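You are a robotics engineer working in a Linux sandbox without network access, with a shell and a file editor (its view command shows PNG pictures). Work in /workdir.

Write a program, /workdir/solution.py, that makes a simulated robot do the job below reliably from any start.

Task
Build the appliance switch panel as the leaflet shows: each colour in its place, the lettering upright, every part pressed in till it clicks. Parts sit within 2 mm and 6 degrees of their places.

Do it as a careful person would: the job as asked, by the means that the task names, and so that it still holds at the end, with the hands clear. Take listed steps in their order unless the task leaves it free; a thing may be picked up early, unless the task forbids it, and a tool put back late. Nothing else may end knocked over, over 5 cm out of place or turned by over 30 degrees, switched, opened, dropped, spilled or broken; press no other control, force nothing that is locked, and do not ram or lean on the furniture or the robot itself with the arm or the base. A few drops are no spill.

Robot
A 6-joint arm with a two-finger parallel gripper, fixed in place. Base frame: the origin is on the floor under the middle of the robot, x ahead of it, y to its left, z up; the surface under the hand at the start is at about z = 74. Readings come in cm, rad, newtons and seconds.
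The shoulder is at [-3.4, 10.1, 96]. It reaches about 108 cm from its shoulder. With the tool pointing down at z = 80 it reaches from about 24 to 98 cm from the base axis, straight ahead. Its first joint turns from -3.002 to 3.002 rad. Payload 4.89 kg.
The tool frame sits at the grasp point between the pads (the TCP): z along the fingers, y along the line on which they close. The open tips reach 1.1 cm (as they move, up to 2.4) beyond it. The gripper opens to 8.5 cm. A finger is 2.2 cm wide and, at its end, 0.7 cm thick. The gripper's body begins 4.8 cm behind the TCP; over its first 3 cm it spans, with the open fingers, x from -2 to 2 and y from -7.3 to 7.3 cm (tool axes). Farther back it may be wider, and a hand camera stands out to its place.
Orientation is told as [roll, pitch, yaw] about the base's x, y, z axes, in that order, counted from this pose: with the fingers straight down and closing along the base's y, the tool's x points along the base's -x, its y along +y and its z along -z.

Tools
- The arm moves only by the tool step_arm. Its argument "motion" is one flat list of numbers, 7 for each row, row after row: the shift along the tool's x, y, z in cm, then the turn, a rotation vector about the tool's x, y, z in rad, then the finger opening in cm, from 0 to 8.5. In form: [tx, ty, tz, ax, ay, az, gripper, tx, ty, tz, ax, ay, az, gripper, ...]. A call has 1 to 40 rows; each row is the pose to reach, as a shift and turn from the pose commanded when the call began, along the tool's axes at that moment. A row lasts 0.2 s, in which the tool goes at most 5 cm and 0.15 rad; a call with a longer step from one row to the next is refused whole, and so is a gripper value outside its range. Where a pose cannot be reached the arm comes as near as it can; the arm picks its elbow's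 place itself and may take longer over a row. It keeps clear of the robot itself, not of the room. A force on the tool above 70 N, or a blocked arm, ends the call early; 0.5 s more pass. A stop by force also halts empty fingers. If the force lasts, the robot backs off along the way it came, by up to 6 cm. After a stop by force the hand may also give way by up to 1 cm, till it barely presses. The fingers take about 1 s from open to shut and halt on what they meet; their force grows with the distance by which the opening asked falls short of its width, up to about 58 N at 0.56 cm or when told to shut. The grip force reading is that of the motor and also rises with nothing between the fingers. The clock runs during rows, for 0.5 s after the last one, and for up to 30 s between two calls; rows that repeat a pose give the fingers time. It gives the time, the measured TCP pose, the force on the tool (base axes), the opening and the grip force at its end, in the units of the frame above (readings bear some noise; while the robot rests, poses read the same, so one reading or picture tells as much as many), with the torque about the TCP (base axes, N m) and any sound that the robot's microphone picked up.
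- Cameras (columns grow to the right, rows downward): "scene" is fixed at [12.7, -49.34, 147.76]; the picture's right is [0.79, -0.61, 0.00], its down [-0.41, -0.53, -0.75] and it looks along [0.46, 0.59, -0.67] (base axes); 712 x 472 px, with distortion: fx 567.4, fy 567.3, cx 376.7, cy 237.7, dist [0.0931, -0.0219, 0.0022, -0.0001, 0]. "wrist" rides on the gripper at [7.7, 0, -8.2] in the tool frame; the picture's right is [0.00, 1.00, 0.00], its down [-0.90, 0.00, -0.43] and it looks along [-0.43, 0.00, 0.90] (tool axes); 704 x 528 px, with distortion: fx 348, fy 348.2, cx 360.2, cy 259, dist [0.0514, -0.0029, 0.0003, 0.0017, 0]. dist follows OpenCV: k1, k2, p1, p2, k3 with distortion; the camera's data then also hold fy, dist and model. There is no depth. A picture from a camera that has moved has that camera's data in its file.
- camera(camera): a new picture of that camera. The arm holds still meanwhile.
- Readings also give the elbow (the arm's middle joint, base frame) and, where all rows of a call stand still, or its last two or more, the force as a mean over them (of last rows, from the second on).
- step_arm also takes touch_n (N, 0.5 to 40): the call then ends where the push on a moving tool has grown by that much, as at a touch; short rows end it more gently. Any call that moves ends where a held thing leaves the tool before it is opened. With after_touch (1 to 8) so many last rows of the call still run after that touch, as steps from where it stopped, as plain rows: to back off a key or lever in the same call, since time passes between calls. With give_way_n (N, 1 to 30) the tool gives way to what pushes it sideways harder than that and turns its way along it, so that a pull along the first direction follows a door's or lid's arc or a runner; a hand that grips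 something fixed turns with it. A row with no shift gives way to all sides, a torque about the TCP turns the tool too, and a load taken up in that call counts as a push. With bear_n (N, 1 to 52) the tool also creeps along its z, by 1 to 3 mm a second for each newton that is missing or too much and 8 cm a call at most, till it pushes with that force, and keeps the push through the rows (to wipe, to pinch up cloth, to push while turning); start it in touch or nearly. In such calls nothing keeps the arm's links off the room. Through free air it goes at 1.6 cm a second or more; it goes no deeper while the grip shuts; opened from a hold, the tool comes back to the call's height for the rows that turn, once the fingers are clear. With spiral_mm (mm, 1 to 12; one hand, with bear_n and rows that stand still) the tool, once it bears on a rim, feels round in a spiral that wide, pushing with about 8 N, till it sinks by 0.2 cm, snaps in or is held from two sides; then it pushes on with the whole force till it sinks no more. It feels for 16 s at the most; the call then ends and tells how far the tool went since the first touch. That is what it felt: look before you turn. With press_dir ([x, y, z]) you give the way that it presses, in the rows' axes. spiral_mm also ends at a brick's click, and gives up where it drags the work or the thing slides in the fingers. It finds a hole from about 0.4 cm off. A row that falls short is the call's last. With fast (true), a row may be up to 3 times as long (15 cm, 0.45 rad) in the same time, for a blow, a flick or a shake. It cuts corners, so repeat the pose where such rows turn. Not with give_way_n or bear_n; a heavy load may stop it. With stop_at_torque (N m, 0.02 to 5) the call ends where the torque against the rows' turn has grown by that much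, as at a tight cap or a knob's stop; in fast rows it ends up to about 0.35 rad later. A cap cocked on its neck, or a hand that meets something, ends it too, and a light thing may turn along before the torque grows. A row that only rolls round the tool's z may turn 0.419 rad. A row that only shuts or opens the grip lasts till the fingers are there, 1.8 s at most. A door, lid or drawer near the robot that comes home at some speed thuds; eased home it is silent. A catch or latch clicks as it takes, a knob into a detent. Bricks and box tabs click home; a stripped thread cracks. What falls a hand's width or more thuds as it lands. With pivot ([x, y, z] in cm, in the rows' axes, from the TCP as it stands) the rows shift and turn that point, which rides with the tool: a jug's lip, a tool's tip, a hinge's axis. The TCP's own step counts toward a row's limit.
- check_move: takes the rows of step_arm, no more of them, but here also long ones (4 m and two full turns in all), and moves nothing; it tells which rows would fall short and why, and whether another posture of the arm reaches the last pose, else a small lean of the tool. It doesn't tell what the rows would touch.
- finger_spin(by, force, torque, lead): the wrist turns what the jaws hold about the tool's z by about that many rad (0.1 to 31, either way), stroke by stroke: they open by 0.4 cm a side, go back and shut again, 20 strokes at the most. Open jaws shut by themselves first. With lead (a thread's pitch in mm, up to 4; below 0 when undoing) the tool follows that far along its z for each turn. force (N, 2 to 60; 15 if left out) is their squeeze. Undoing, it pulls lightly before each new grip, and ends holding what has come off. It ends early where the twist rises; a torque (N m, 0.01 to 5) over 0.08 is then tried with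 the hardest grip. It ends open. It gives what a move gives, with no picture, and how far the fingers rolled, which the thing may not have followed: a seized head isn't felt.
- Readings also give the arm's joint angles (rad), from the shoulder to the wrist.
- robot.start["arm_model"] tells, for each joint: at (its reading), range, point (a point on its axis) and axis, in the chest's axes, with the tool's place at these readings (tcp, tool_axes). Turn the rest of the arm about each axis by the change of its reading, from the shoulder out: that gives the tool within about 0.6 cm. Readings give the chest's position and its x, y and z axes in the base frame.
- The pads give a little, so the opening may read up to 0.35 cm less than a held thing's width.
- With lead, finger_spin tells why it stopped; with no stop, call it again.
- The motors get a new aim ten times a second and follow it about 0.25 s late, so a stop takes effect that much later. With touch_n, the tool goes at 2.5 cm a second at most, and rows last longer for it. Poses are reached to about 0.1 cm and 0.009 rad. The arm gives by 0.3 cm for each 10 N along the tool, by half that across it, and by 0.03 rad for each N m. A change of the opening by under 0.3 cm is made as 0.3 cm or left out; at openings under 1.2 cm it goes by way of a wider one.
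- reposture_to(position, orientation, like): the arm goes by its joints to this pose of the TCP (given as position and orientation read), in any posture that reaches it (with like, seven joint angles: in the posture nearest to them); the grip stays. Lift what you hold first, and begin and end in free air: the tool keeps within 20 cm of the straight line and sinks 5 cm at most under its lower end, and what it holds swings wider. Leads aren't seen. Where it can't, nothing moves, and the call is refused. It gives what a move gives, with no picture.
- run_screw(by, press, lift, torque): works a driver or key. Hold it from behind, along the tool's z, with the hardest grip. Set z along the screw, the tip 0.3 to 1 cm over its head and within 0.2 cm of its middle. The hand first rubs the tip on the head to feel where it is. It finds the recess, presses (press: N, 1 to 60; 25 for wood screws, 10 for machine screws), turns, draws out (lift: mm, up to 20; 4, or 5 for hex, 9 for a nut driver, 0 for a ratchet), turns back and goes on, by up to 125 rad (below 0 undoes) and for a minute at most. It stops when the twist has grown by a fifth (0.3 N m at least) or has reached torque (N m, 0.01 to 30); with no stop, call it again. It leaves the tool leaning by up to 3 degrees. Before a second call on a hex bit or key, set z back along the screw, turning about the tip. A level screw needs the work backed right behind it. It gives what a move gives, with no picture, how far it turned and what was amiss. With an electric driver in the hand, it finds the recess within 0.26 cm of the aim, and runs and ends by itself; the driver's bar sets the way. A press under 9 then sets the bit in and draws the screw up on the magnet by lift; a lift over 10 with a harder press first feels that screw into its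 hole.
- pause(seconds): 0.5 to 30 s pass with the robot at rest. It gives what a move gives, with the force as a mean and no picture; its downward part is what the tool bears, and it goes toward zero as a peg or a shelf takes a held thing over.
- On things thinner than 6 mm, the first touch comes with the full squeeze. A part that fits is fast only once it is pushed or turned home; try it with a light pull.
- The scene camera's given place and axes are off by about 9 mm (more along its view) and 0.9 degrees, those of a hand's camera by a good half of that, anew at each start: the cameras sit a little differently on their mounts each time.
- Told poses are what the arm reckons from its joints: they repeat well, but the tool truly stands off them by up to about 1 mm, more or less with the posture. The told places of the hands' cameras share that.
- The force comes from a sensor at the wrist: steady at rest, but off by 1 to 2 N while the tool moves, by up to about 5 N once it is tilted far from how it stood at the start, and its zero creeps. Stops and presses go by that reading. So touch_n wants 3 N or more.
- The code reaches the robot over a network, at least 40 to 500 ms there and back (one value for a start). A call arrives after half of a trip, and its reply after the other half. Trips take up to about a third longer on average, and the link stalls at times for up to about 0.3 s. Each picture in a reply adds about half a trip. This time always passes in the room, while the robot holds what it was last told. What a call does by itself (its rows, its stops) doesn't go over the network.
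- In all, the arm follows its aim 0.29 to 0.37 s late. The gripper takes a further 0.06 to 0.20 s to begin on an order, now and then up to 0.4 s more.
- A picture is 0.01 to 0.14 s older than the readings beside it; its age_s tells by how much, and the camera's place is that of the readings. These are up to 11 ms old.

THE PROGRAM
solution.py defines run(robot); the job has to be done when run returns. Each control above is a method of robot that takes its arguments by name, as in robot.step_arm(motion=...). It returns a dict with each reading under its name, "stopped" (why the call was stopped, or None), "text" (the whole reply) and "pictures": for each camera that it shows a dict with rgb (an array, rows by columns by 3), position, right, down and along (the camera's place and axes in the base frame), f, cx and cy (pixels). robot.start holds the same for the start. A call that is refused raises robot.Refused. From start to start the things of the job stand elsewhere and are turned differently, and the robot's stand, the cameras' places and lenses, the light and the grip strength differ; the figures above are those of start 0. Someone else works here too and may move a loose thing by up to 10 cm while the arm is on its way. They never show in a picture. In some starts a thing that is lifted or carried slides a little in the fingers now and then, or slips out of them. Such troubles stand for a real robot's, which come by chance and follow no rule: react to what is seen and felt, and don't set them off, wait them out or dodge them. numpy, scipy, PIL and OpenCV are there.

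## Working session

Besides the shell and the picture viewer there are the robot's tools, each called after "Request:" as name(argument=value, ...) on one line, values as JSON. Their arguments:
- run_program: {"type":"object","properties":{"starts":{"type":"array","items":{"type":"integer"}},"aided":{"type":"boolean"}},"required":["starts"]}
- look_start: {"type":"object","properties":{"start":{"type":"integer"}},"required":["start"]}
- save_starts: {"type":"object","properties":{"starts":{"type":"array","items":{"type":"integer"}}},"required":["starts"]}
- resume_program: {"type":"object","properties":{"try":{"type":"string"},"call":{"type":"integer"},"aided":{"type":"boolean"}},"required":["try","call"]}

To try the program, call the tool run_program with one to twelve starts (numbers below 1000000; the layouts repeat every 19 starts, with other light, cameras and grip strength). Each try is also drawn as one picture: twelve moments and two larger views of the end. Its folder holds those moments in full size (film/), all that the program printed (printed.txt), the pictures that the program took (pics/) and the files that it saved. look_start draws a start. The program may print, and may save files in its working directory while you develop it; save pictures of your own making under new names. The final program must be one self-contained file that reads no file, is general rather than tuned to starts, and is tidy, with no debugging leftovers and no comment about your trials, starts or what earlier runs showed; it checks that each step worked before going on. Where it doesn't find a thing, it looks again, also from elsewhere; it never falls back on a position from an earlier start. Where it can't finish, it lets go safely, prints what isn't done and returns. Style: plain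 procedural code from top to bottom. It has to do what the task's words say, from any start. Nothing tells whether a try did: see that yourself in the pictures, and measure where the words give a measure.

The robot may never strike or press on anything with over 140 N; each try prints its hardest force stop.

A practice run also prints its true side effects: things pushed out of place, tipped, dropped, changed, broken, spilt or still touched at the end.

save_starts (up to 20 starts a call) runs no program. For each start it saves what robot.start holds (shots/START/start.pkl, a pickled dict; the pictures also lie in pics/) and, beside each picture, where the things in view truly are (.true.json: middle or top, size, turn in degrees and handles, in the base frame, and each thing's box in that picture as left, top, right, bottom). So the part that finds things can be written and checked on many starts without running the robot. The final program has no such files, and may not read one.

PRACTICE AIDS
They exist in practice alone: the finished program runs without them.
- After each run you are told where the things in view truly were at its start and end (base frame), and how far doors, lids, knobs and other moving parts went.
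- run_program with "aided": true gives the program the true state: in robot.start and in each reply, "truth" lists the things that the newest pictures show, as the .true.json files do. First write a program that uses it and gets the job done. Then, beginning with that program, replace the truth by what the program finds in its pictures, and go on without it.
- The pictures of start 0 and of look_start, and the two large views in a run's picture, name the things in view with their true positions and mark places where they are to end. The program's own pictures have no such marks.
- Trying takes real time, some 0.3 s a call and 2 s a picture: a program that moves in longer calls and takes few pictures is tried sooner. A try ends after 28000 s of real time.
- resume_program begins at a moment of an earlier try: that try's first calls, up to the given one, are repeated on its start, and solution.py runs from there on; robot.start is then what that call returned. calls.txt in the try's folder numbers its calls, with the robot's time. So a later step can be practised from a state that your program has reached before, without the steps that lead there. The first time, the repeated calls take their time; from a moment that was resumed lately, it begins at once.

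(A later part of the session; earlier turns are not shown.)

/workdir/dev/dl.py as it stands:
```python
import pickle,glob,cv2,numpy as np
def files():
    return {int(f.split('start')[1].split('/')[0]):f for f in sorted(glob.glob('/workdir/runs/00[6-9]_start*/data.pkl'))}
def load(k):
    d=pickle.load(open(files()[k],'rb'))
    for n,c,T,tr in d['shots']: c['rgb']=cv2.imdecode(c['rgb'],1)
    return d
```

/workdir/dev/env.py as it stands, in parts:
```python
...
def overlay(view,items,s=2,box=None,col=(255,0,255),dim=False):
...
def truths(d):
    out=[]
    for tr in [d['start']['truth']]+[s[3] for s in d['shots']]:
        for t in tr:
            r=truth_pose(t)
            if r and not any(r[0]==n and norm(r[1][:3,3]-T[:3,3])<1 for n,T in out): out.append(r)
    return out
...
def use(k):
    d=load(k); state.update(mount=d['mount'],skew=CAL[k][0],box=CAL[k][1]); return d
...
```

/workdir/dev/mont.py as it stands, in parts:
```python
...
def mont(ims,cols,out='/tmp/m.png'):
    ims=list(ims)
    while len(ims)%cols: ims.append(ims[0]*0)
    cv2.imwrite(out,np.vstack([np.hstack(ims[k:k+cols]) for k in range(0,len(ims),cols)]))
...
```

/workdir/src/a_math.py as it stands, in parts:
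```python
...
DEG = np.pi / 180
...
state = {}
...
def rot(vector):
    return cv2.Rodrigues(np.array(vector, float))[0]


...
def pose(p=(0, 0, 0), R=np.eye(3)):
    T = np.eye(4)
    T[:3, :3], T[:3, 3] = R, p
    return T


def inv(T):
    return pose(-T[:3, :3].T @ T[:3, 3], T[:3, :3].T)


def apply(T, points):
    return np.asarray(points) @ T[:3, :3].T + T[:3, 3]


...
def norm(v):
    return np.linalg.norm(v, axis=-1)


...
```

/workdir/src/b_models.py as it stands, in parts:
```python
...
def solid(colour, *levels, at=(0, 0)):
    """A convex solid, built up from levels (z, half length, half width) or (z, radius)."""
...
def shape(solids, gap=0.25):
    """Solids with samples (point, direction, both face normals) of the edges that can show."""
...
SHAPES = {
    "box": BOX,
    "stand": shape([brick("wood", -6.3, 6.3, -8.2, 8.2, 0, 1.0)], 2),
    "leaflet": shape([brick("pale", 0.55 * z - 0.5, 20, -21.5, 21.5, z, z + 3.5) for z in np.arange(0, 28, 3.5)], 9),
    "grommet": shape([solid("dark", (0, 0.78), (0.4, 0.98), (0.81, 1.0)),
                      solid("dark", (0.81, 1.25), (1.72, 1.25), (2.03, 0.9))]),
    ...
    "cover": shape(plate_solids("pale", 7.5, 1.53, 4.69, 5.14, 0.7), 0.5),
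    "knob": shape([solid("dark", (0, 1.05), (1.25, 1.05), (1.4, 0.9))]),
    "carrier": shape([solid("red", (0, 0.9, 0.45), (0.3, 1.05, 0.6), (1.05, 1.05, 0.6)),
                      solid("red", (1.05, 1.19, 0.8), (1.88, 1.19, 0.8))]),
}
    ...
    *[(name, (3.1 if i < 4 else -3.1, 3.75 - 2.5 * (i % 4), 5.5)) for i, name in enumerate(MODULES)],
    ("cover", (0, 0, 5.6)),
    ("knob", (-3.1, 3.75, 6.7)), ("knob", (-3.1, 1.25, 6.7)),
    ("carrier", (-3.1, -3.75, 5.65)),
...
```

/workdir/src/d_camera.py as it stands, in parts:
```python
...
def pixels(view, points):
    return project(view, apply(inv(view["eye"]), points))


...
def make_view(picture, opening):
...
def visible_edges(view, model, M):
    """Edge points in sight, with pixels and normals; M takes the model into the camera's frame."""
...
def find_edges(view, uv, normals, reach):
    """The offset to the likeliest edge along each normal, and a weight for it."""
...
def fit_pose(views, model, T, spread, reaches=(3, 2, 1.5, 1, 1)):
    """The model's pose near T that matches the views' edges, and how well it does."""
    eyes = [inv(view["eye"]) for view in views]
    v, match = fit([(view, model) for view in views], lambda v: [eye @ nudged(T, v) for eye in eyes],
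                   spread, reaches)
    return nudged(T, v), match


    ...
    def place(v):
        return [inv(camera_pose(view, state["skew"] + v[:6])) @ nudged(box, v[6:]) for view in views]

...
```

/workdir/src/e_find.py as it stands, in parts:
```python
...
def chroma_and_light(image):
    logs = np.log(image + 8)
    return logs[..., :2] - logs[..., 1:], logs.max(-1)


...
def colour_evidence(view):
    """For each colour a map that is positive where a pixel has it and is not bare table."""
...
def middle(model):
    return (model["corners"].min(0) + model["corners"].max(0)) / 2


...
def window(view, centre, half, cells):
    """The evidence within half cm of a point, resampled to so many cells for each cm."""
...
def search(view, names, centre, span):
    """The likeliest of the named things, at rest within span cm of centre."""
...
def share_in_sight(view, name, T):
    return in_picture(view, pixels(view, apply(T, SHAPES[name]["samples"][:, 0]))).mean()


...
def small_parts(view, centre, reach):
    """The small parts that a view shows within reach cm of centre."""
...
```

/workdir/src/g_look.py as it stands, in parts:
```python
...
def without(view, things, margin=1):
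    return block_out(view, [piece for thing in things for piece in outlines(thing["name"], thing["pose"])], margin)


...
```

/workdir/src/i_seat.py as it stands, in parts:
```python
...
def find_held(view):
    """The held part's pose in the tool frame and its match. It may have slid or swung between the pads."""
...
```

```bash
cd /workdir; sed -n '36,400p' runs/010_start0/printed.txt | grep -v "move snap" | cut -c1-230
```

```text
[240 p25]   held [ 0.05  0.01 -0.11 -0.14 -0.31  0.  ] match 0.86
[240 p25]   panel [-0.01 -0.03  0.  ] lean [-0.3 -0.1 90.1]
[250 p25]    touch [ 0.01 -0.03  0.55 -0.14 -0.05  0.42] F [0.0, 0.3, 0.3]
[257 p25]   push [((0.57),[0.0,0.3,0.3]),((0.55),6.6),((0.23),8.0),((0.23),17.2),((0.22),24.3),((-0.08),26.4),((-0.06),0.2)] NOCLICK [ 0.05 -0.  ] [-0.8, -0.4, 0.2]
[271 p25]    touch [ 0.01 -0.06  0.3  -0.12  0.    0.41] F [-0.5, 0.0, 0.0]
[278 p25]   push [((0.4),[-0.5,0.0,0.0]),((0.39),6.8),((0.38),16.0),((0.37),23.4),((0.36),33.0),((0.25),38.5),((0.26),2.0)] click [-0.02 -0.03] [-1.3, -0.5, 2.0]
[280 p25] STEP oven
[283 p26]  locate oven [12.06 -1.65  1.23] up [ 0.   -1.    0.03] match 0.78 sight 1.00 [] pics 1
[297 p26]  STUCK the fingers did not close on it ['fit_part', 'fetch', 'make_room', 'pick']
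[297 p26]  pick oven [0. 0. 7.] w 0.00/4.20 open 5.6 True
[297 p26]  RECOVER held None 0.0 [12.03 -1.67  3.06]
[305 p28]  locate oven [20.22 -1.09  1.23] up [ 0.   -1.    0.03] match 0.84 sight 0.87 [] pics 2
[324 p28]  pick oven [  10.  -42. -167.] w 4.22/4.20 open 5.6 True
[332 p28]    touch [ 0.04  0.07  0.31 -0.01  0.   -0.41] F [-0.5, 1.6, 3.2]
[340 p29]  locate oven [15.01  0.17  2.02] up [0.01 0.   1.  ] match 0.90 sight 1.00 [] pics 1
[357 p29]  pick oven [-0.  0. 89.] w 3.00/3.00 open 4.4 False
[364 p30]   held [ 0.07  0.    0.01  0.08 -0.67  0.09] match 0.78
[364 p30]   panel [0. 0. 0.] lean [  0.7  -0.1 -89.8]
[372 p30]    touch [ 0.04  0.04  1.48  0.09 -0.04 -0.09] F [-0.5, 0.7, 1.6]
[380 p30]   push [((1.5),[-0.5,0.7,1.6]),((1.42),6.8),((0.92),3.4),((0.8),8.5),((0.7),13.9),((0.63),20.2),((0.18),19.1),((0.18),1.3)] click [0.03 0.06] [2.0, 2.5, 1.3]
[383 p30] STEP hob
[388 p31]  locate hob [-12.29  -2.74   1.23] up [-0.   -1.    0.03] match 0.79 sight 1.00 [] pics 1
[403 p31]  pick hob [-2. -0. 13.] w 3.38/3.40 open 4.8 True
[408 p31]    touch [ 0.01 -0.09  0.29 -0.32  0.19  0.12] F [-0.6, -0.4, 0.2]
[413 p32]  locate hob [-17.89  -3.29   1.23] up [-0.   -1.    0.03] match 0.74 sight 1.00 [] pics 1
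[432 p32]  pick hob [ 34.  12. 110.] w 4.22/4.20 open 5.6 True
[440 p32]    touch [-0.02 -0.06  0.28 -0.32 -0.07 -0.14] F [0.3, 0.8, 2.1]
[448 p33]  locate hob [-18.1   -3.     2.02] up [0. 0. 1.] match 0.82 sight 1.00 [] pics 1
[461 p33]  pick hob [ -0.  -0. -30.] w 3.00/3.00 open 4.4 False
[466 p34]   held [-0.03  0.    0.01  0.07 -0.09 -0.06] match 0.72
[466 p34]   panel [-0.03 -0.03  0.01] lean [-0.   0.1 90. ]
[474 p34]    touch [ 0.03  0.03  1.52 -0.14 -0.34 -0.03] F [0.3, 0.4, 1.7]
[477 p35]   held [-0.01  0.    0.01  0.03 -0.04  0.04] match 0.72
[477 p35]   panel [ 0.02 -0.04  0.  ] lean [-0.1  0.1 90.1]
[486 p35]    touch [ 0.02  0.05  1.54 -0.33  0.02 -0.18] F [0.0, 0.2, 1.2]
[494 p35]     move None stopped in row 2: it sank and bears again, or is held from two sides; the commanded pose is now the measured one F [1.0, -0.2, 0.8] w 3.0 [2.98 1.21 9.7 ]
: [[1.0, 0.0, 0.0], [0.0, 1.0, 0.0], [0.0, 0.0, 1.0]]
stopped in row 2: it sank and bears again, or is held from two sides; the commanded pose is now the measured one
[502 p35]   push [((1.49),[1.0,-0.2,0.8]),((1.44),7.4),((0.96),2.7),((0.81),7.9),((0.73),14.5),((0.66),20.2),((0.21),20.1),((0.21),-0.6)] click [-0.06  0.04] [5.5, 0.2, -0.6]
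[504 p35] STEP fridge
[509 p36]  locate fridge [-12.27 -10.3    1.23] up [-0.   -1.    0.03] match 0.77 sight 1.00 [] pics 1
[526 p36]  pick fridge [ 23. -27.  41.] w 4.22/4.20 open 5.6 True
[534 p36]    touch [ 0.04 -0.03  0.3  -0.02 -0.01  0.12] F [-0.6, 1.7, 3.8]
[542 p37]  locate fridge [-15.05 -14.89   2.02] up [-0.  0.  1.] match 0.85 sight 1.00 [] pics 1
[558 p37]  pick fridge [ -0.  -0. -70.] w 3.00/3.00 open 4.4 False
[564 p38]   held [-0.01  0.01  0.01 -0.05  0.05  0.03] match 0.71
[564 p38]   panel [0.   0.   0.01] lean [ 0.1 -0.  90.1]
[573 p38]    touch [ 0.04 -0.06  1.54 -0.2  -0.07  0.17] F [0.0, -0.1, 1.9]
[575 p39]   held [-0.01  0.    0.01 -0.03 -0.26 -0.11] match 0.73
[575 p39]   panel [-0.01 -0.01  0.02] lean [-0.2 -0.1 90.1]
[584 p39]    touch [ 0.02  0.01  1.51 -0.34 -0.32  0.25] F [-0.1, -0.3, 0.8]
[590 p39]     move None stopped in row 2: it sank and bears again, or is held from two sides; the commanded pose is now the measured one F [1.1, 1.2, 1.1] w 3.0 [ 3.01 -1.42  9.66]
: [[1.0, 0.0, 0.0], [0.0, 1.0, 0.0], [0.0, 0.0, 1.0]]
stopped in row 2: it sank and bears again, or is held from two sides; the commanded pose is now the measured one
[600 p39]   push [((1.52),[1.1,1.2,1.1]),((1.46),7.3),((0.93),3.5),((0.79),8.6),((0.72),14.3),((0.67),21.6),((0.55),27.1),((0.54),33.6),((0.12),30.7),((0.12),1.7)] click [ 0.01 -0.07] [0.7, 3.0, 1.7]
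[603 p39] STEP dishwasher
[608 p40]  locate dishwasher [ -4.62 -22.15   1.23] up [-0.   -1.    0.04] match 0.92 sight 1.00 [] pics 1
[624 p40]  pick dishwasher [ 15.  48. -18.] w 4.22/4.20 open 5.6 True
[632 p40]    touch [ 0.09  0.01  0.28 -0.14  0.25  0.06] F [-0.3, -0.1, 0.5]
[638 p41]  locate dishwasher [ -2.99 -23.93   2.02] up [0. 0. 1.] match 0.90 sight 1.00 [] pics 1
[652 p41]  pick dishwasher [ -0.  -0. -10.] w 3.00/3.00 open 4.4 False
[657 p42]   held [-0.05  0.01  0.01 -0.01 -0.22  0.06] match 0.74
[657 p42]   panel [ 0.   -0.02  0.02] lean [-0.2 -0.  90.1]
[666 p42]    touch [ 0.06 -0.08  1.54  0.27  0.13 -0.29] F [0.3, 0.2, 1.6]
[668 p43]   held [-0.01  0.    0.01 -0.01 -0.07 -0.05] match 0.74
[668 p43]   panel [-0.02  0.    0.01] lean [-0.2 -0.  90.1]
[677 p43]    touch [ 0.06 -0.07  1.54 -0.19  0.37 -0.33] F [-0.2, -0.6, 1.6]
[685 p43]     move None stopped in row 2: it sank and bears again, or is held from two sides; the commanded pose is now the measured one F [0.4, 0.6, 2.1] w 3.0 [ 3.04 -4.05  9.69]
: [[1.0, -0.0001, 0.0], [0.0001, 1.0, -0.0001], [0.0, 0.0001, 1.0]]
stopped in row 2: it sank and bears again, or is held from two sides; the commanded pose is now the measured one
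[694 p43]   push [((1.51),[0.4,0.6,2.1]),((1.46),7.7),((0.94),4.5),((0.79),9.2),((0.71),15.3),((0.64),21.2),((0.55),28.1),((0.14),27.0),((0.15),1.7)] click [ 0.04 -0.15] [1.4, 2.7, 1.7]
[697 p43] STEP dimmer
[702 p44]  locate dimmer [-15.57 -28.51   1.23] up [ 0.   -1.    0.02] match 0.83 sight 1.00 [0.5  0.47 0.5 ] pics 1
[719 p44]  pick dimmer [-36.  -2. -86.] w 4.22/4.20 open 5.6 True
[726 p44]    touch [ 0.04 -0.07  0.4  -0.17 -0.07 -0.28] F [-1.6, -2.8, -3.8]
[733 p45]  locate dimmer [-18.01 -27.     2.02] up [-0.  0.  1.] match 0.98 sight 1.00 [0.44 0.5  0.47 0.5 ] pics 1
[750 p45]  pick dimmer [  0.   0. -90.] w 3.00/3.00 open 4.4 False
[753 p46]   held [-0.03  0.    0.02 -0.11 -0.18 -0.03] match 0.73
[753 p46]   panel [ 0.02 -0.01 -0.02] lean [  0.1   0.1 -89.9]
[762 p46]    touch [ 0.    0.01  1.53  0.26  0.14 -0.28] F [-0.2, 0.8, 1.3]
[764 p47]   held [-0.   -0.    0.02 -0.13 -0.25  0.14] match 0.75
[764 p47]   panel [ 0.03 -0.02 -0.02] lean [  0.4   0.3 -89.8]
[773 p47]    touch [ 0.02 -0.01  1.52  0.52  0.01 -0.41] F [-0.5, 0.5, 1.0]
[781 p47]     move None stopped in row 2: it sank and bears again, or is held from two sides; the commanded pose is now the measured one F [0.2, 0.1, 1.3] w 3.0 [-3.22  3.81  9.75]
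: [[1.0, 0.0, 0.0], [0.0, 1.0, 0.0], [0.0, 0.0, 1.0]]
stopped in row 2: it sank and bears again, or is held from two sides; the commanded pose is now the measured one
[783 p48]   held [-0.02  0.    0.02 -0.07 -0.03  0.21] match 0.77
[783 p48]   panel [0.01 0.   0.01] lean [  0.4   0.3 -89.6]
[792 p48]    touch [ 0.02 -0.    1.49 -0.02 -0.06  0.18] F [-0.6, 0.4, 0.8]
[802 p48]   push [((1.51),[-0.6,0.4,0.8]),((1.45),7.9),((1.36),12.5),((0.76),7.7),((0.69),15.0),((0.64),20.9),((0.53),26.9),((0.1),28.0),((0.1),0.7)] click [ 0.02 -0.  ] [-0.2, 0.1, 0.7]
[805 p48] STEP fan
[810 p49]  locate fan [14.83 -8.94  1.23] up [ 0.   -1.    0.01] match 0.79 sight 1.00 [0.1  0.17 0.15 0.1  0.12 0.1  0.12] pics 1
[826 p49]  pick fan [  0.  -0. -50.] w 4.22/4.20 open 5.6 True
[833 p49]    touch [ 0.03 -0.07  0.3  -0.11  0.16 -0.14] F [-0.3, -0.1, 0.2]
[838 p50]  locate fan [  0.11 -18.09   1.23] up [ 0.   -1.    0.01] match 0.80 sight 1.00 [0.07 0.1  0.17 0.15 0.1  0.12 0.1  0.12] pics 1
[854 p50]  pick fan [-18. -31. -30.] w 4.22/4.20 open 5.6 True
[861 p50]    touch [ 0.1   0.01  0.37 -0.26 -0.02 -0.21] F [-2.2, -2.2, -4.2]
[868 p51]  locate fan [  0.03 -17.99   2.02] up [-0.01 -0.    1.  ] match 0.85 sight 1.00 [0.06 0.07 0.1  0.17 0.15 0.1  0.12 0.1  0.12] pics 1
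[884 p51]  pick fan [ -0.   0. -71.] w 3.00/3.00 open 4.4 False
[887 p52]   held [ 0.    0.    0.02 -0.16 -0.3   0.28] match 0.81
[887 p52]   panel [0.02 0.   0.  ] lean [  0.3   0.2 -89.6]
[896 p52]    touch [ 0.02 -0.05  1.5   0.3   0.12 -0.18] F [0.0, 0.0, 2.1]
[904 p52]   push [((1.52),[0.0,0.0,2.1]),((1.43),8.5),((0.94),3.7),((0.81),9.3),((0.73),16.1),((0.65),22.3),((0.2),18.1),((0.2),0.0)] click [-0.   -0.02] [0.4, -0.7, 0.0]
[906 p52] STEP microwave
[911 p53]  locate microwave [-11.6   10.05   1.23] up [ 0.   -1.    0.04] match 0.82 sight 0.95 [] pics 1
[928 p53]  pick microwave [-24. -27. -42.] w 4.22/4.20 open 5.6 True
[936 p53]    touch [-0.05 -0.01  0.36 -0.22  0.25  0.25] F [-2.3, 0.9, 0.6]
[968 p63] survey [('cover', 16, -23), ('fuse', -10, -34), ('carrier', -21, 6), ('microwave', -15, 15), ('knob', 14, 47), ('knob', 3, 14), ('box', 0, 0), ('leaflet', 23, 12), ('stand', 16, -23), ('stand', -1, 30)]
[1002 p73] survey [('cover', 16, -23), ('carrier', -21, 6), ('knob', 3, 14), ('knob', 14, 47), ('microwave', -15, 15), ('fuse', -10, -34), ('box', 0, 0), ('leaflet', 23, 12), ('stand', 16, -23), ('stand', -1, 30)]
[1063 p83] survey [('cover', 16, -23), ('carrier', -21, 6), ('microwave', -15, 15), ('knob', 14, 47), ('knob', 3, 14), ('fuse', -10, -34), ('box', 0, 0), ('leaflet', 23, 12), ('stand', 16, -23), ('stand', -1, 30)]
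[1084 p86]  locate microwave [-15.07  15.04   2.02] up [-0. -0.  1.] match 0.94 sight 1.00 [] pics 33
[1099 p86]  pick microwave [-0. -0. 10.] w 3.00/3.00 open 4.4 False
[1103 p87]   held [-0.    0.01  0.01 -0.05 -0.17  0.05] match 0.71
[1103 p87]   panel [0.02 0.02 0.02] lean [  0.2   0.1 -89.8]
[1110 p87]    touch [ 0.   -0.07  1.51 -0.1  -0.13 -0.18] F [-0.1, 0.0, 1.5]
[1112 p88]   held [-0.    0.    0.01 -0.03 -0.12  0.05] match 0.75
[1112 p88]   panel [ 0.04  0.   -0.01] lean [  0.3   0.2 -89.8]
[1121 p88]    touch [ 0.02 -0.03  1.5  -0.16 -0.05 -0.24] F [-0.5, -0.8, 1.4]
[1128 p88]     move None stopped in row 2: it sank and bears again, or is held from two sides; the commanded pose is now the measured one F [0.3, -0.3, 0.3] w 3.0 [-3.09 -1.26  8.85]
: [[1.0, 0.0, 0.0], [0.0, 1.0, 0.0], [0.0, 0.0, 1.0]]
stopped in row 2: it sank and bears again, or is held from two sides; the commanded pose is now the measured one
[1134 p88]   push [((0.73),[0.3,-0.3,0.3]),((0.73),9.7),((0.67),15.8),((0.62),22.8),((0.19),21.4),((0.19),-0.3)] click [-0.02  0.  ] [-1.1, -0.5, -0.3]
[1136 p88] STEP fuse
[1141 p89]  locate fuse [-10.44 -34.48   1.23] up [ 0.   -1.    0.04] match 0.84 sight 1.00 [] pics 1
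[1153 p89]  pick fuse [-36.   5. -98.] w 4.22/4.20 open 5.6 True
[1160 p89]    touch [-0.04  0.    0.37  0.03 -0.14  0.15] F [-2.0, -2.6, -4.5]
[1168 p90]  locate fuse [ -9.08 -32.97   2.02] up [-0.  0.  1.] match 0.88 sight 1.00 [] pics 1
[1184 p90]  pick fuse [  0.   0. -90.] w 3.00/3.00 open 4.4 False
[1187 p91]   held [-0.01  0.01  0.01 -0.03 -0.53  0.19] match 0.72
[1187 p91]   panel [0.03 0.02 0.03] lean [  0.5   0.1 -89.7]
[1196 p91]    touch [ 0.02 -0.06  1.39 -0.01 -0.21  0.22] F [-1.5, -1.6, 0.4]
[1203 p91]   push [((1.41),[-1.5,-1.6,0.4]),((1.16),2.7),((0.85),2.5),((0.73),8.5),((0.61),15.0),((0.17),13.7),((0.17),0.5)] click [ 0.01 -0.05] [0.6, -5.4, 0.5]
[1206 p91] STEP cover
[1211 p92]  locate cover [ 16.04 -22.98   1.25] up [0. 0. 1.] match 0.87 sight 1.00 [] pics 1
[1227 p92]  pick cover [  0.  -0. -90.] w 3.04/3.06 open 4.5 False
[1230 p93]   held [ 0.02 -0.   -0.03 -0.16  0.05 -0.01] match 1.00
[1230 p93]   panel [0.06 0.02 0.  ] lean [ -0.1   0.2 -89.8]
[1254 p93]    touch [-0.02 -0.03  0.5   0.11  0.23 -0.22] F [-0.7, -0.7, 0.2]
[1258 p93]   push [((0.6),[-0.7,-0.7,0.2]),((0.59),6.4),((0.57),15.8),((0.45),20.9),((0.46),2.7)] click [-0.06  0.34] [-0.9, -0.6, 2.7]
[1260 p93] STEP knob
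[1263 p94]  locate knob [ 2.58 14.19  0.02] up [0. 0. 1.] match 0.97 sight 1.00 [] pics 1
[1278 p94]  pick knob [ 0. -0. 47.] w 2.05/2.10 open 3.5 False
[1281 p95]   held [ 0.22  0.03 -0.35 -0.03  0.1   0.  ] match 0.84
[1281 p95]   panel [ 0.01 -0.07  0.14] lean [ 0.2 -0.  90.2]
[1290 p95]    touch [-0.02 -0.07  1.16 -0.07 -0.08  0.03] F [0.5, -1.0, -0.6]
[1292 p96]   held [-0.01 -0.01  0.01 -0.02 -0.    0.  ] match 0.94
[1292 p96]   panel [0.02 0.   0.13] lean [ 0.1 -0.1 90. ]
[1300 p96]    touch [ 0.02 -0.04  1.24 -0.13 -0.11  0.17] F [0.0, -0.8, -0.4]
[1305 p96]     move None stopped in row 2: it sank and bears again, or is held from two sides; the commanded pose is now the measured one F [-0.1, -1.1, 0.8] w 2.05 [-3.06  3.83  9.84]
: [[1.0, 0.0, 0.0], [0.0, 1.0, 0.0], [0.0, 0.0, 1.0]]
stopped in row 2: it sank and bears again, or is held from two sides; the commanded pose is now the measured one
[1311 p96]   push [((0.51),[-0.1,-1.1,0.8]),((0.49),9.2),((0.48),16.3),((0.47),23.1),((0.39),31.2),((0.39),0.3)] click [ 0.   -0.19] [-1.9, -2.9, 0.3]
[1314 p96] STEP knob
[1318 p97]  locate knob [13.91 47.1   0.02] up [-0.  0.  1.] match 0.72 sight 1.00 [] pics 1
[1333 p97]  pick knob [ 0.  0. 33.] w 2.09/2.10 open 3.5 False
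[1337 p98]   held [ 0.21  0.01 -0.37  0.   -0.05  0.  ] match 0.74
[1337 p98]   panel [ 0.02 -0.04  0.13] lean [ 0.   0.  90.1]
[1346 p98]    touch [ 0.02 -0.03  1.28  0.27 -0.01  0.13] F [0.3, -1.0, -0.1]
[1348 p99]   held [-0.    0.    0.   -0.   -0.02 -0.  ] match 0.89
[1348 p99]   panel [ 0.01 -0.06  0.14] lean [-0.  -0.  90.1]
[1356 p99]    touch [ 0.05 -0.09  1.15 -0.17  0.18  0.36] F [-0.1, -0.6, 0.0]
[1360 p99]     move None stopped in row 2: it sank and bears again, or is held from two sides; the commanded pose is now the measured one F [-0.5, -1.0, 0.7] w 2.09 [-3.01  1.29  9.8 ]
: [[1.0, 0.0, 0.0], [0.0, 1.0, 0.0], [0.0, 0.0, 1.0]]
stopped in row 2: it sank and bears again, or is held from two sides; the commanded pose is now the measured one
[1365 p99]   push [((0.5),[-0.5,-1.0,0.7]),((0.48),9.4),((0.47),16.7),((0.38),22.8),((0.38),0.3)] click [ 0.03 -0.18] [0.0, -0.9, 0.3]
[1368 p99] STEP carrier
[1372 p100]  locate carrier [-20.88   5.67   0.02] up [ 0. -0.  1.] match 0.53 sight 1.00 [] pics 1
[1384 p100]  pick carrier [ 0.  0. 82.] w 2.39/2.38 open 3.8 False
[1386 p101]   held [ 0.26  0.    0.11 -0.02  6.49  0.11] match 0.70
[1388 p102]   held [0.   0.01 0.   0.   0.01 0.05] match 0.75
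[1388 p102]   panel [ 0.04 -0.03  0.13] lean [ 6.5  0.  90.2]
[1396 p102]    touch [ 0.01 -0.07  0.84 -0.57 -0.01 -0.04] F [-1.1, -3.0, -0.5]
[1399 p103]   held [-0.08  0.    0.07 -0.   -0.67  0.1 ] match 0.67
[1399 p103]   panel [ 0.03 -0.03  0.12] lean [ 5.8  0.  90.3]
[1408 p103]    touch [ 0.   -0.08  0.64  0.26 -0.1  -0.16] F [-1.3, -1.0, 1.0]
[1416 p103]   push [((0.66),[-1.3,-1.0,1.0]),((0.58),7.1),((0.53),14.2),((0.4),19.6),((0.34),28.5),((0.29),34.2),((-0.03),35.5),((-0.01),2.2)] NOCLICK [ 0.  -0.1] [-0.2, -0.7, 2.2]
[1431 p103]    touch [ 0.01  0.08  0.79 -0.    0.29  0.01] F [-0.4, -0.8, 0.4]
[1436 p103]   push [((0.89),[-0.4,-0.8,0.4]),((0.87),7.1),((0.78),15.5),((0.73),21.8),((0.31),18.8),((0.34),0.7)] click [-0.02  0.36] [-0.4, 0.2, 0.7]
[1441 p103] END calls 719 real 1225 cpu 213 None
```

View /workdir/runs/010_start0/film.png

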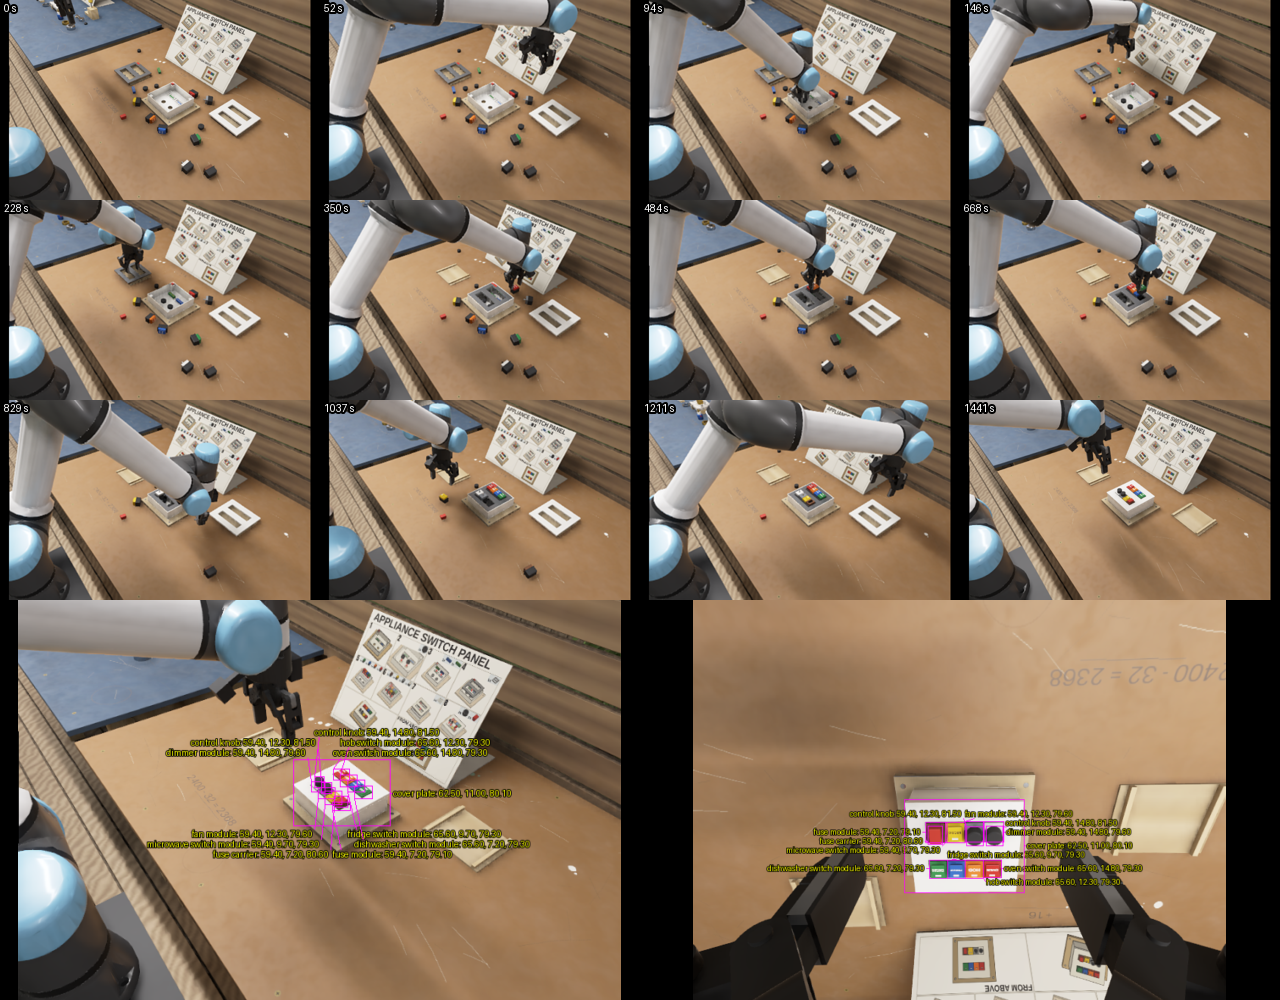

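```bash
cd /workdir; cat >> dev/env.py <<'E'
def dump(run,n):
    f=glob.glob(f'/workdir/runs/{run}/d{n:03d}_*.pkl')[0]; d=pickle.load(open(f,'rb')); state.update(d['state']); state['reply']={'width':d['width']}
    d['view']['rgb']=cv2.imdecode(d['view']['rgb'],1); v=make_view(d['view'],d['width']); v['evidence']=colour_evidence(v); return v
def crop(v,p,size=110,s=4,items=(),gamma=1):
    v={**v,'rgb':(255*(v['rgb']/255.)**gamma).astype('u1')}
    im=overlay(v,items,s); u=(pixels(v,np.array(p,float))+.5)*s-.5
    return cv2.getRectSubPix(im,(size*s,size*s),tuple(u))
E
cat > /tmp/l.py <<'E'
exec(open('/workdir/dev/env.py').read())
ims=[]
for n in (95,101):
    v=dump('010_start0',n); h=state['held']; T=v['tool']@h['pose']; c=apply(T,middle(SHAPES[h['name']]))
    ims+=[crop(v,c,100,4,gamma=.55),crop(v,c,100,4,[(SHAPES[h['name']],T)],gamma=.55)]
v=dump('010_start0',54); ims.append(crop(v,state['box'][:3,3]+[-15,15,2],100,4))
v=dump('010_start0',100); T=pose(state['box'][:3,3]+[-20.88,5.67,.02],rot(Z*-8*DEG)); ims.append(crop(v,T[:3,3]+Z,80,5,gamma=.8))
mont(ims,3)
E
python /tmp/l.py
```

```text
(no output)
```

View /tmp/m.png

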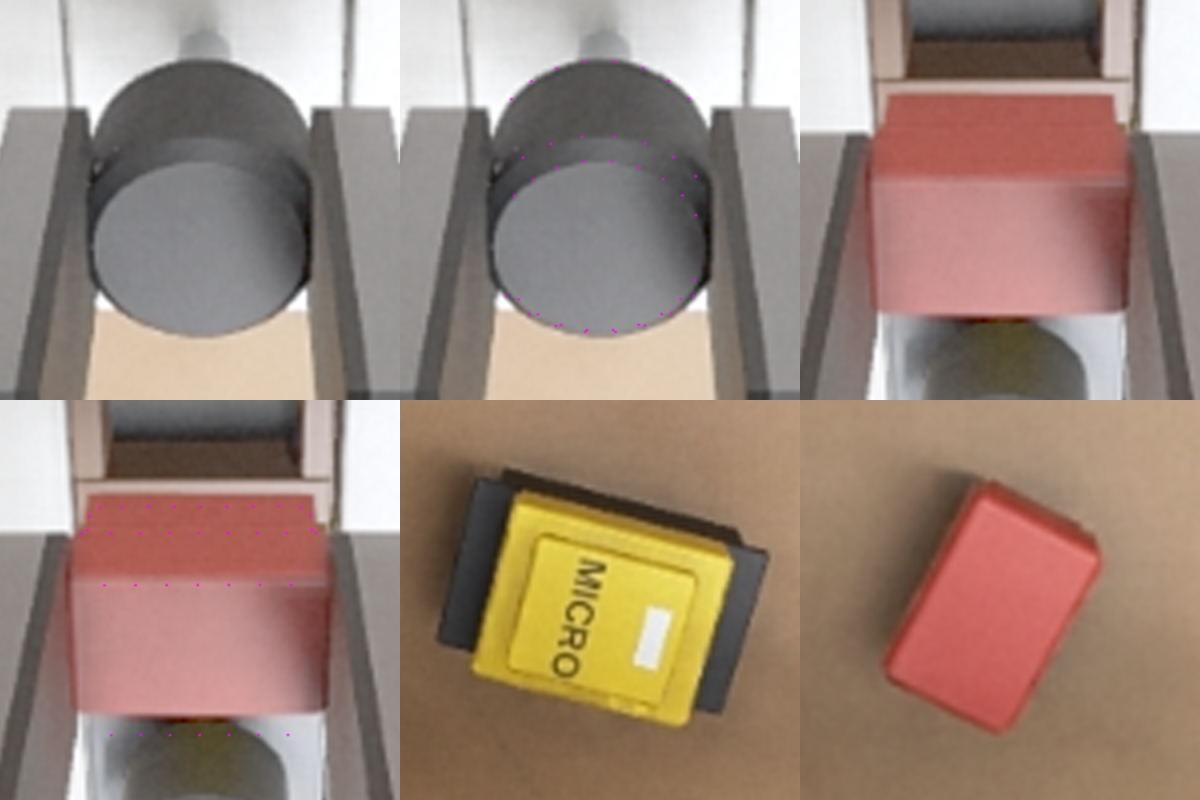

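```bash
cd /workdir; cat > /tmp/l.py <<'E'
exec(open('/workdir/dev/env.py').read())
ims=[]; C=[]
for k in sorted(files()):
    d=use(k); TR=dict(truths(d))
    if k==3: print({t['name']:t['size'] for s in d['shots'] for t in s[3]})
    if 'carrier' not in TR: continue
    T=TR['carrier']; c=apply(T,middle(SHAPES['carrier']))
    for n,pic,_,_ in d['shots']:
        v=make_view(pic,8.5); e=v['eye'][:3,3]-c
        if norm(e)<27 and share_in_sight(v,'carrier',T)>.99: C.append((-np.hypot(*e[:2])/norm(e)**2,k,v,T,c))
C.sort(key=lambda r:r[0])
for _,k,v,T,c in C[:8]:
    T,m=fit_pose([v],SHAPES['carrier'],T,[.2,.2,.02,.005,.005,.05]); ims.append(crop(v,c,60,5,[(SHAPES['carrier'],T)],gamma=.75))
mont(ims,4)
E
python /tmp/l.py
```

```text
{'cable grommet': [2.5, 2.5, 2.0], 'earth terminal block': [4.0, 1.2, 1.4], 'neutral terminal block': [4.0, 1.2, 1.4], 'grid frame': [13.9, 13.9, 0.8], 'oven switch module': [2.5, 4.2, 3.4], 'hob switch module': [2.5, 4.2, 3.4], 'fridge switch module': [2.5, 4.2, 3.4], 'dishwasher switch module': [2.5, 4.2, 3.4], 'dimmer module': [2.5, 4.2, 4.1], 'fan module': [2.5, 4.2, 4.1], 'microwave switch module': [2.5, 4.2, 3.4], 'fuse module': [2.5, 4.2, 3.1], 'cover plate': [15.0, 15.0, 0.8], 'fuse carrier': [1.6, 2.4, 1.9], 'control knob': [2.1, 2.1, 1.4]}
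```

View /tmp/m.png

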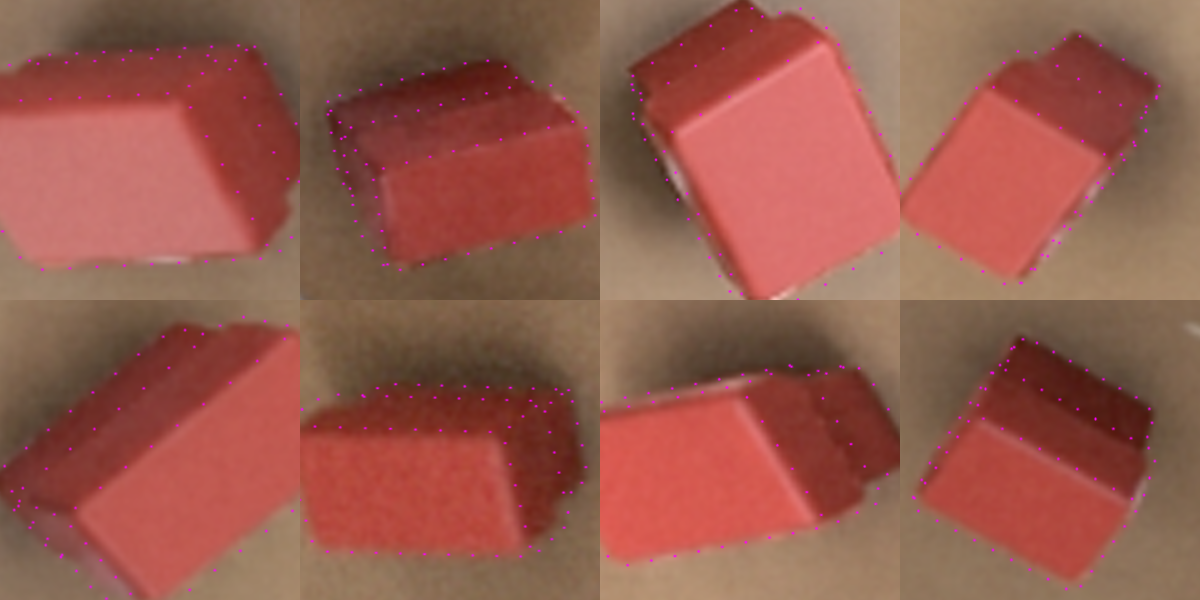

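```bash
cd /workdir; cat > dev/refit.py <<'E'
exec(open('/workdir/dev/env.py').read())
def score(model,items):
    S=[];M=[]
    for it in items:
        v,T,sp=it
        T,m=fit_pose([v],model,T,sp,(1.5,1)); P,uv,n=visible_edges(v,model,inv(v['eye'])@T); o,w=find_edges(v,uv,n,1.5)
        S.append((w*np.exp(-.5*(o/.6)**2)).mean()); M.append(m)
    return np.mean(S),np.mean(M)
def tune(f,p,items,steps=(.06,.03,.015)):
    p=np.array(p,float)
    for it in items: it[1]=fit_pose([it[0]],f(*p),it[1],it[2])[0]
    best=score(f(*p),items); print(p,best)
    for st in steps:
        for rep in range(2):
            for i in range(len(p)):
                for sg in (1,-1):
                    ok=False
                    while True:
                        q=p.copy(); q[i]+=sg*st; s=score(f(*q),items)
                        if s[0]>best[0]+1e-3: p,best,ok=q,s,True
                        else: break
                    if ok: break
            for it in items: it[1]=fit_pose([it[0]],f(*p),it[1],it[2])[0]
            best=score(f(*p),items)
        print(st,p,best,flush=True)
    return p
def slim(v): return {k:x for k,x in v.items() if k not in('evidence','rgb')}
def table_items(name,count):
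    C=[]
    for k in sorted(files()):
        d=use(k)
        for nm,T in truths(d):
            if nm!=name: continue
            c=apply(T,middle(SHAPES[name])); here=[]
            for n,pic,_,_ in d['shots']:
                if norm(np.array(pic['position'])-c)<27:
                    v=make_view(pic,8.5); e=v['eye'][:3,3]-c
                    if share_in_sight(v,name,T)>.99: here.append((norm(e),slim(v),T))
            C+=sorted(here,key=lambda r:r[0])[:2]
    C.sort(key=lambda r:r[0]); return [[v,T,[.2,.2,.03,.004,.004,.05]] for _,v,T in C[:count]]
def hand_item(run,n):
    v=dump(run,n); return [slim(v),v['tool']@state['held']['pose'],[.2,.2,.03,.004,.004,.02]]
if __name__=='__main__':
  if 'carrier' in sys.argv:
    items=table_items('carrier',14)+[hand_item('010_start0',101)]
    tune(lambda a,b,z1,c,d,z2,z3,z4,e,g: shape([solid('red',(0,a,b),(z1,c,d),(z2,c,d)),solid('red',(z2,1.2,.8),(z3,1.2,.8),(z4,e,g))],.15),[.9,.45,.3,1.05,.6,1.05,1.3,1.88,1.1,.7],items)
  if 'knob' in sys.argv:
    items=table_items('knob',8)+[hand_item('010_start0',95),hand_item('010_start0',98)]*3
    tune(lambda r,z1,z2,r2: shape([solid('dark',(0,r),(z1,r),(z2,r2))],.15),[1.05,1.25,1.4,.9],items)
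E
(python dev/refit.py carrier > /tmp/c.txt &  python dev/refit.py knob > /tmp/k.txt; wait); cat /tmp/c.txt /tmp/k.txt
cat > /tmp/l.py <<'E'
exec(open('/workdir/dev/env.py').read())
ims=[]
for n in (30,46,91,17,21):
    v=dump('010_start0',n); h=state['held']; T=v['tool']@find_held(v)[0]; c=apply(T,middle(SHAPES[h['name']]))
    ims+=[crop(v,c,130,3,[(SHAPES[h['name']],T)],gamma=.55)]
mont(ims,3)
E
python /tmp/l.py
```

```text
[0.9  0.45 0.3  1.05 0.6  1.05 1.3  1.88 1.1  0.7 ] (np.float64(0.5864040655729259), np.float64(0.7383860132019044))
0.06 [0.9  0.45 0.3  1.05 0.6  1.23 1.3  1.88 1.1  0.7 ] (np.float64(0.5982970981476677), np.float64(0.745204995278603))
0.03 [0.93 0.45 0.33 1.05 0.6  1.23 1.33 1.88 1.1  0.73] (np.float64(0.6313568762813506), np.float64(0.7783446070654116))
0.015 [0.93  0.45  0.315 1.065 0.6   1.2   1.33  1.88  1.115 0.73 ] (np.float64(0.6491553221259341), np.float64(0.786007479989983))
[1.05 1.25 1.4  0.9 ] (np.float64(0.6011881323713864), np.float64(0.8024494178563943))
0.06 [1.05 1.31 1.4  0.9 ] (np.float64(0.7519582802766782), np.float64(0.9179320423821704))
0.03 [1.05 1.31 1.4  0.9 ] (np.float64(0.7552133937289435), np.float64(0.9165034709535991))
0.015 [1.05  1.325 1.4   0.9  ] (np.float64(0.7586513202555085), np.float64(0.9142674461088784))
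```

View /tmp/m.png

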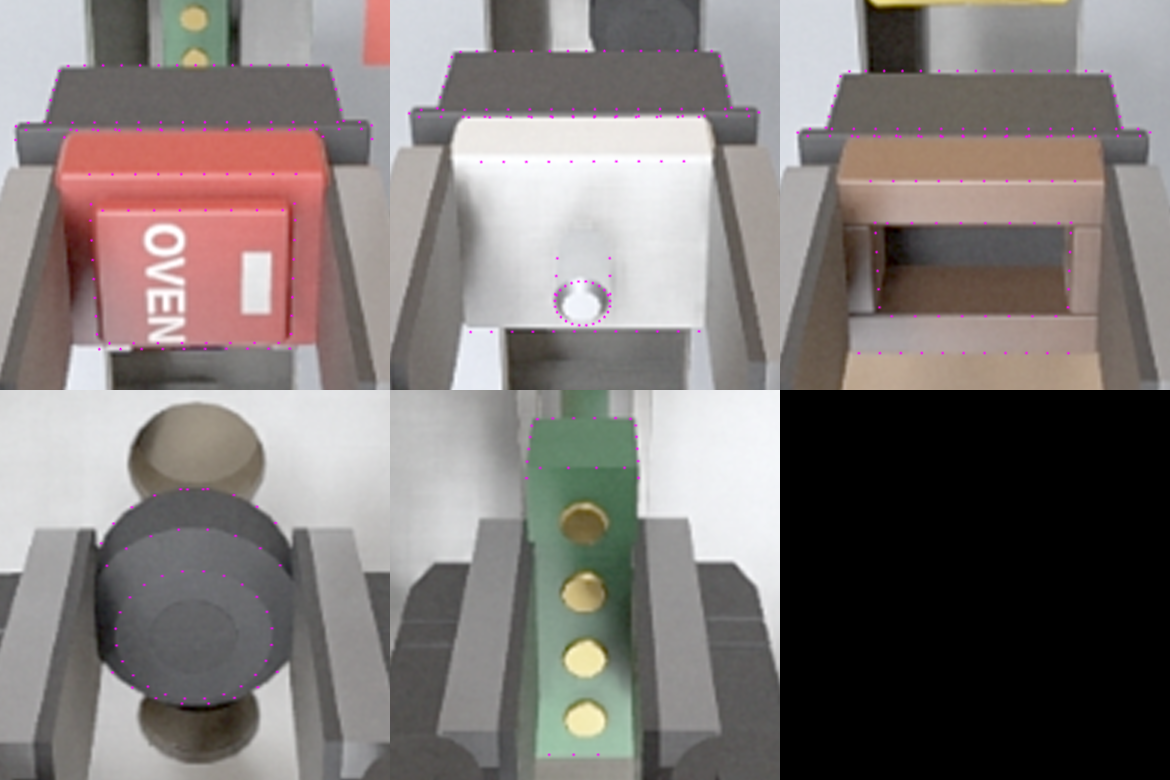

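```bash
cd /workdir; python - <<'E'
s=open('src/b_models.py').read()
s=s.replace('(0, 1.05), (1.25, 1.05), (1.4, 0.9)','(0, 1.05), (1.32, 1.05), (1.4, 0.9)')
s=s.replace('''(0, 0.9, 0.45), (0.3, 1.05, 0.6), (1.05, 1.05, 0.6)),
                      solid("red", (1.05, 1.19, 0.8), (1.88, 1.19, 0.8))''','''(0, 0.93, 0.45), (0.31, 1.06, 0.6), (1.15, 1.06, 0.6)),
                      solid("red", (1.15, 1.2, 0.8), (1.33, 1.2, 0.8), (1.88, 1.115, 0.73))''')
s=s.replace('("cover", (0, 0, 5.6))','("cover", (0, 0, 5.75))').replace('(-3.1, 3.75, 6.7)','(-3.1, 3.75, 6.76)').replace('(-3.1, 1.25, 6.7)','(-3.1, 1.25, 6.76)')
open('src/b_models.py','w').write(s)
E
cat > /tmp/l.py <<'E'
exec(open('/workdir/dev/env.py').read())
for n in (54,55,64,65,84,85):
    v=dump('010_start0',n); c=state['box'][:3,3]+[-15,15,2]; v=without(v,state['fixed'])
    near=window(v,c,3.5,4)['maps']; print(n,{k:round((x>1).sum()/16,1) for k,x in near.items()})
    p=search(v,['microwave'],c,1.5); print({k:(x if k!='pose' else x[:3,2:].T) for k,x in p.items()})
    print([(p['name'],place(p)) for p in small_parts(v,c,5)])
    uv=pixels(v,c+[0,0,1.3]).round().astype(int); ch,l=chroma_and_light(v['image']); ch=ch[uv[1]-8,uv[0]+8]-state['cast']; print('  ',v['image'][uv[1]-8,uv[0]+8],np.arctan2(ch[1],ch[0])/DEG,norm(ch),v['evidence']['light'][uv[1]-8,uv[0]+8])
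E
python /tmp/l.py
```

```text
54 {'table': np.float64(63.5), 'dark': np.float64(1.8), 'pale': np.float64(0.2), 'wood': np.float64(0.0), 'hole': np.float64(3.6), 'brown': np.float64(0.4), 'red': np.float64(0.0), 'orange': np.float64(0.2), 'yellow': np.float64(8.2), 'green': np.float64(0.0), 'blue': np.float64(0.0), 'light': np.float64(0.0)}
{'name': 'microwave', 'pose': array([[-0.005, -0.   ,  1.   ],
       [47.368, 26.106, 76.   ]]), 'match': 0.930635838150289, 'rank': np.float64(54.88821301280506), 'merit': np.float64(2.821218072217368), 'sight': np.float64(1.0)}
[]
   [226.483 205.689  75.923] 82.80555 0.97336614 0.39739323
55 {'table': np.float64(63.0), 'dark': np.float64(1.0), 'pale': np.float64(0.1), 'wood': np.float64(0.0), 'hole': np.float64(4.4), 'brown': np.float64(0.4), 'red': np.float64(0.0), 'orange': np.float64(0.1), 'yellow': np.float64(8.1), 'green': np.float64(0.0), 'blue': np.float64(0.0), 'light': np.float64(0.0)}
{'name': 'microwave', 'pose': array([[ 0.003, -0.001,  1.   ],
       [47.407, 26.176, 76.   ]]), 'match': 0.7589743589743589, 'rank': np.float64(43.85765783937632), 'merit': np.float64(2.5059908046368364), 'sight': np.float64(1.0)}
[]
   [226.773 201.358  90.559] 79.62588 0.79751 0.23704576
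64 {'table': np.float64(63.2), 'dark': np.float64(1.1), 'pale': np.float64(0.1), 'wood': np.float64(0.0), 'hole': np.float64(3.8), 'brown': np.float64(0.2), 'red': np.float64(0.0), 'orange': np.float64(0.3), 'yellow': np.float64(8.1), 'green': np.float64(0.0), 'blue': np.float64(0.0), 'light': np.float64(0.0)}
{'name': 'microwave', 'pose': array([[-0.01 ,  0.003,  1.   ],
       [47.409, 26.092, 76.   ]]), 'match': 0.8804347826086957, 'rank': np.float64(50.300803092447914), 'merit': np.float64(2.9522576520881416), 'sight': np.float64(1.0)}
[]
   [136.679 119.147  61.632] 75.97084 0.6526687 -0.032192707
65 {'table': np.float64(63.6), 'dark': np.float64(1.1), 'pale': np.float64(0.2), 'wood': np.float64(0.0), 'hole': np.float64(3.9), 'brown': np.float64(0.3), 'red': np.float64(0.0), 'orange': np.float64(0.1), 'yellow': np.float64(6.9), 'green': np.float64(0.0), 'blue': np.float64(0.0), 'light': np.float64(0.0)}
{'name': 'microwave', 'pose': array([[ 0.   ,  0.   ,  1.   ],
       [47.373, 26.173, 76.   ]]), 'match': 0.8657718120805369, 'rank': np.float64(30.031983002095853), 'merit': np.float64(1.819848832254673), 'sight': np.float64(1.0)}
[]
   [240.973 227.82  151.265] 78.872665 0.4317017 0.31011915
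84 {'table': np.float64(63.3), 'dark': np.float64(1.2), 'pale': np.float64(0.1), 'wood': np.float64(0.0), 'hole': np.float64(3.9), 'brown': np.float64(0.1), 'red': np.float64(0.0), 'orange': np.float64(0.3), 'yellow': np.float64(8.0), 'green': np.float64(0.0), 'blue': np.float64(0.0), 'light': np.float64(0.0)}
{'name': 'microwave', 'pose': array([[-0.008,  0.004,  1.   ],
       [47.391, 26.108, 76.   ]]), 'match': 0.8804347826086957, 'rank': np.float64(48.96192204996744), 'merit': np.float64(2.8869830408622383), 'sight': np.float64(1.0)}
[]
   [143.7   126.159  69.126] 75.43438 0.6040868 -0.016888142
85 {'table': np.float64(63.6), 'dark': np.float64(1.1), 'pale': np.float64(0.3), 'wood': np.float64(0.0), 'hole': np.float64(4.1), 'brown': np.float64(0.4), 'red': np.float64(0.0), 'orange': np.float64(0.0), 'yellow': np.float64(6.9), 'green': np.float64(0.0), 'blue': np.float64(0.0), 'light': np.float64(0.0)}
{'name': 'microwave', 'pose': array([[ 0.001,  0.   ,  1.   ],
       [47.364, 26.208, 76.   ]]), 'match': 0.8657718120805369, 'rank': np.float64(30.8084610961823), 'merit': np.float64(1.8574737473106635), 'sight': np.float64(1.0)}
[('microwave', array([47.364, 26.209, 75.7  ]))]
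   [252.082 247.543 168.092] 83.40507 0.4061563 0.2772479
```

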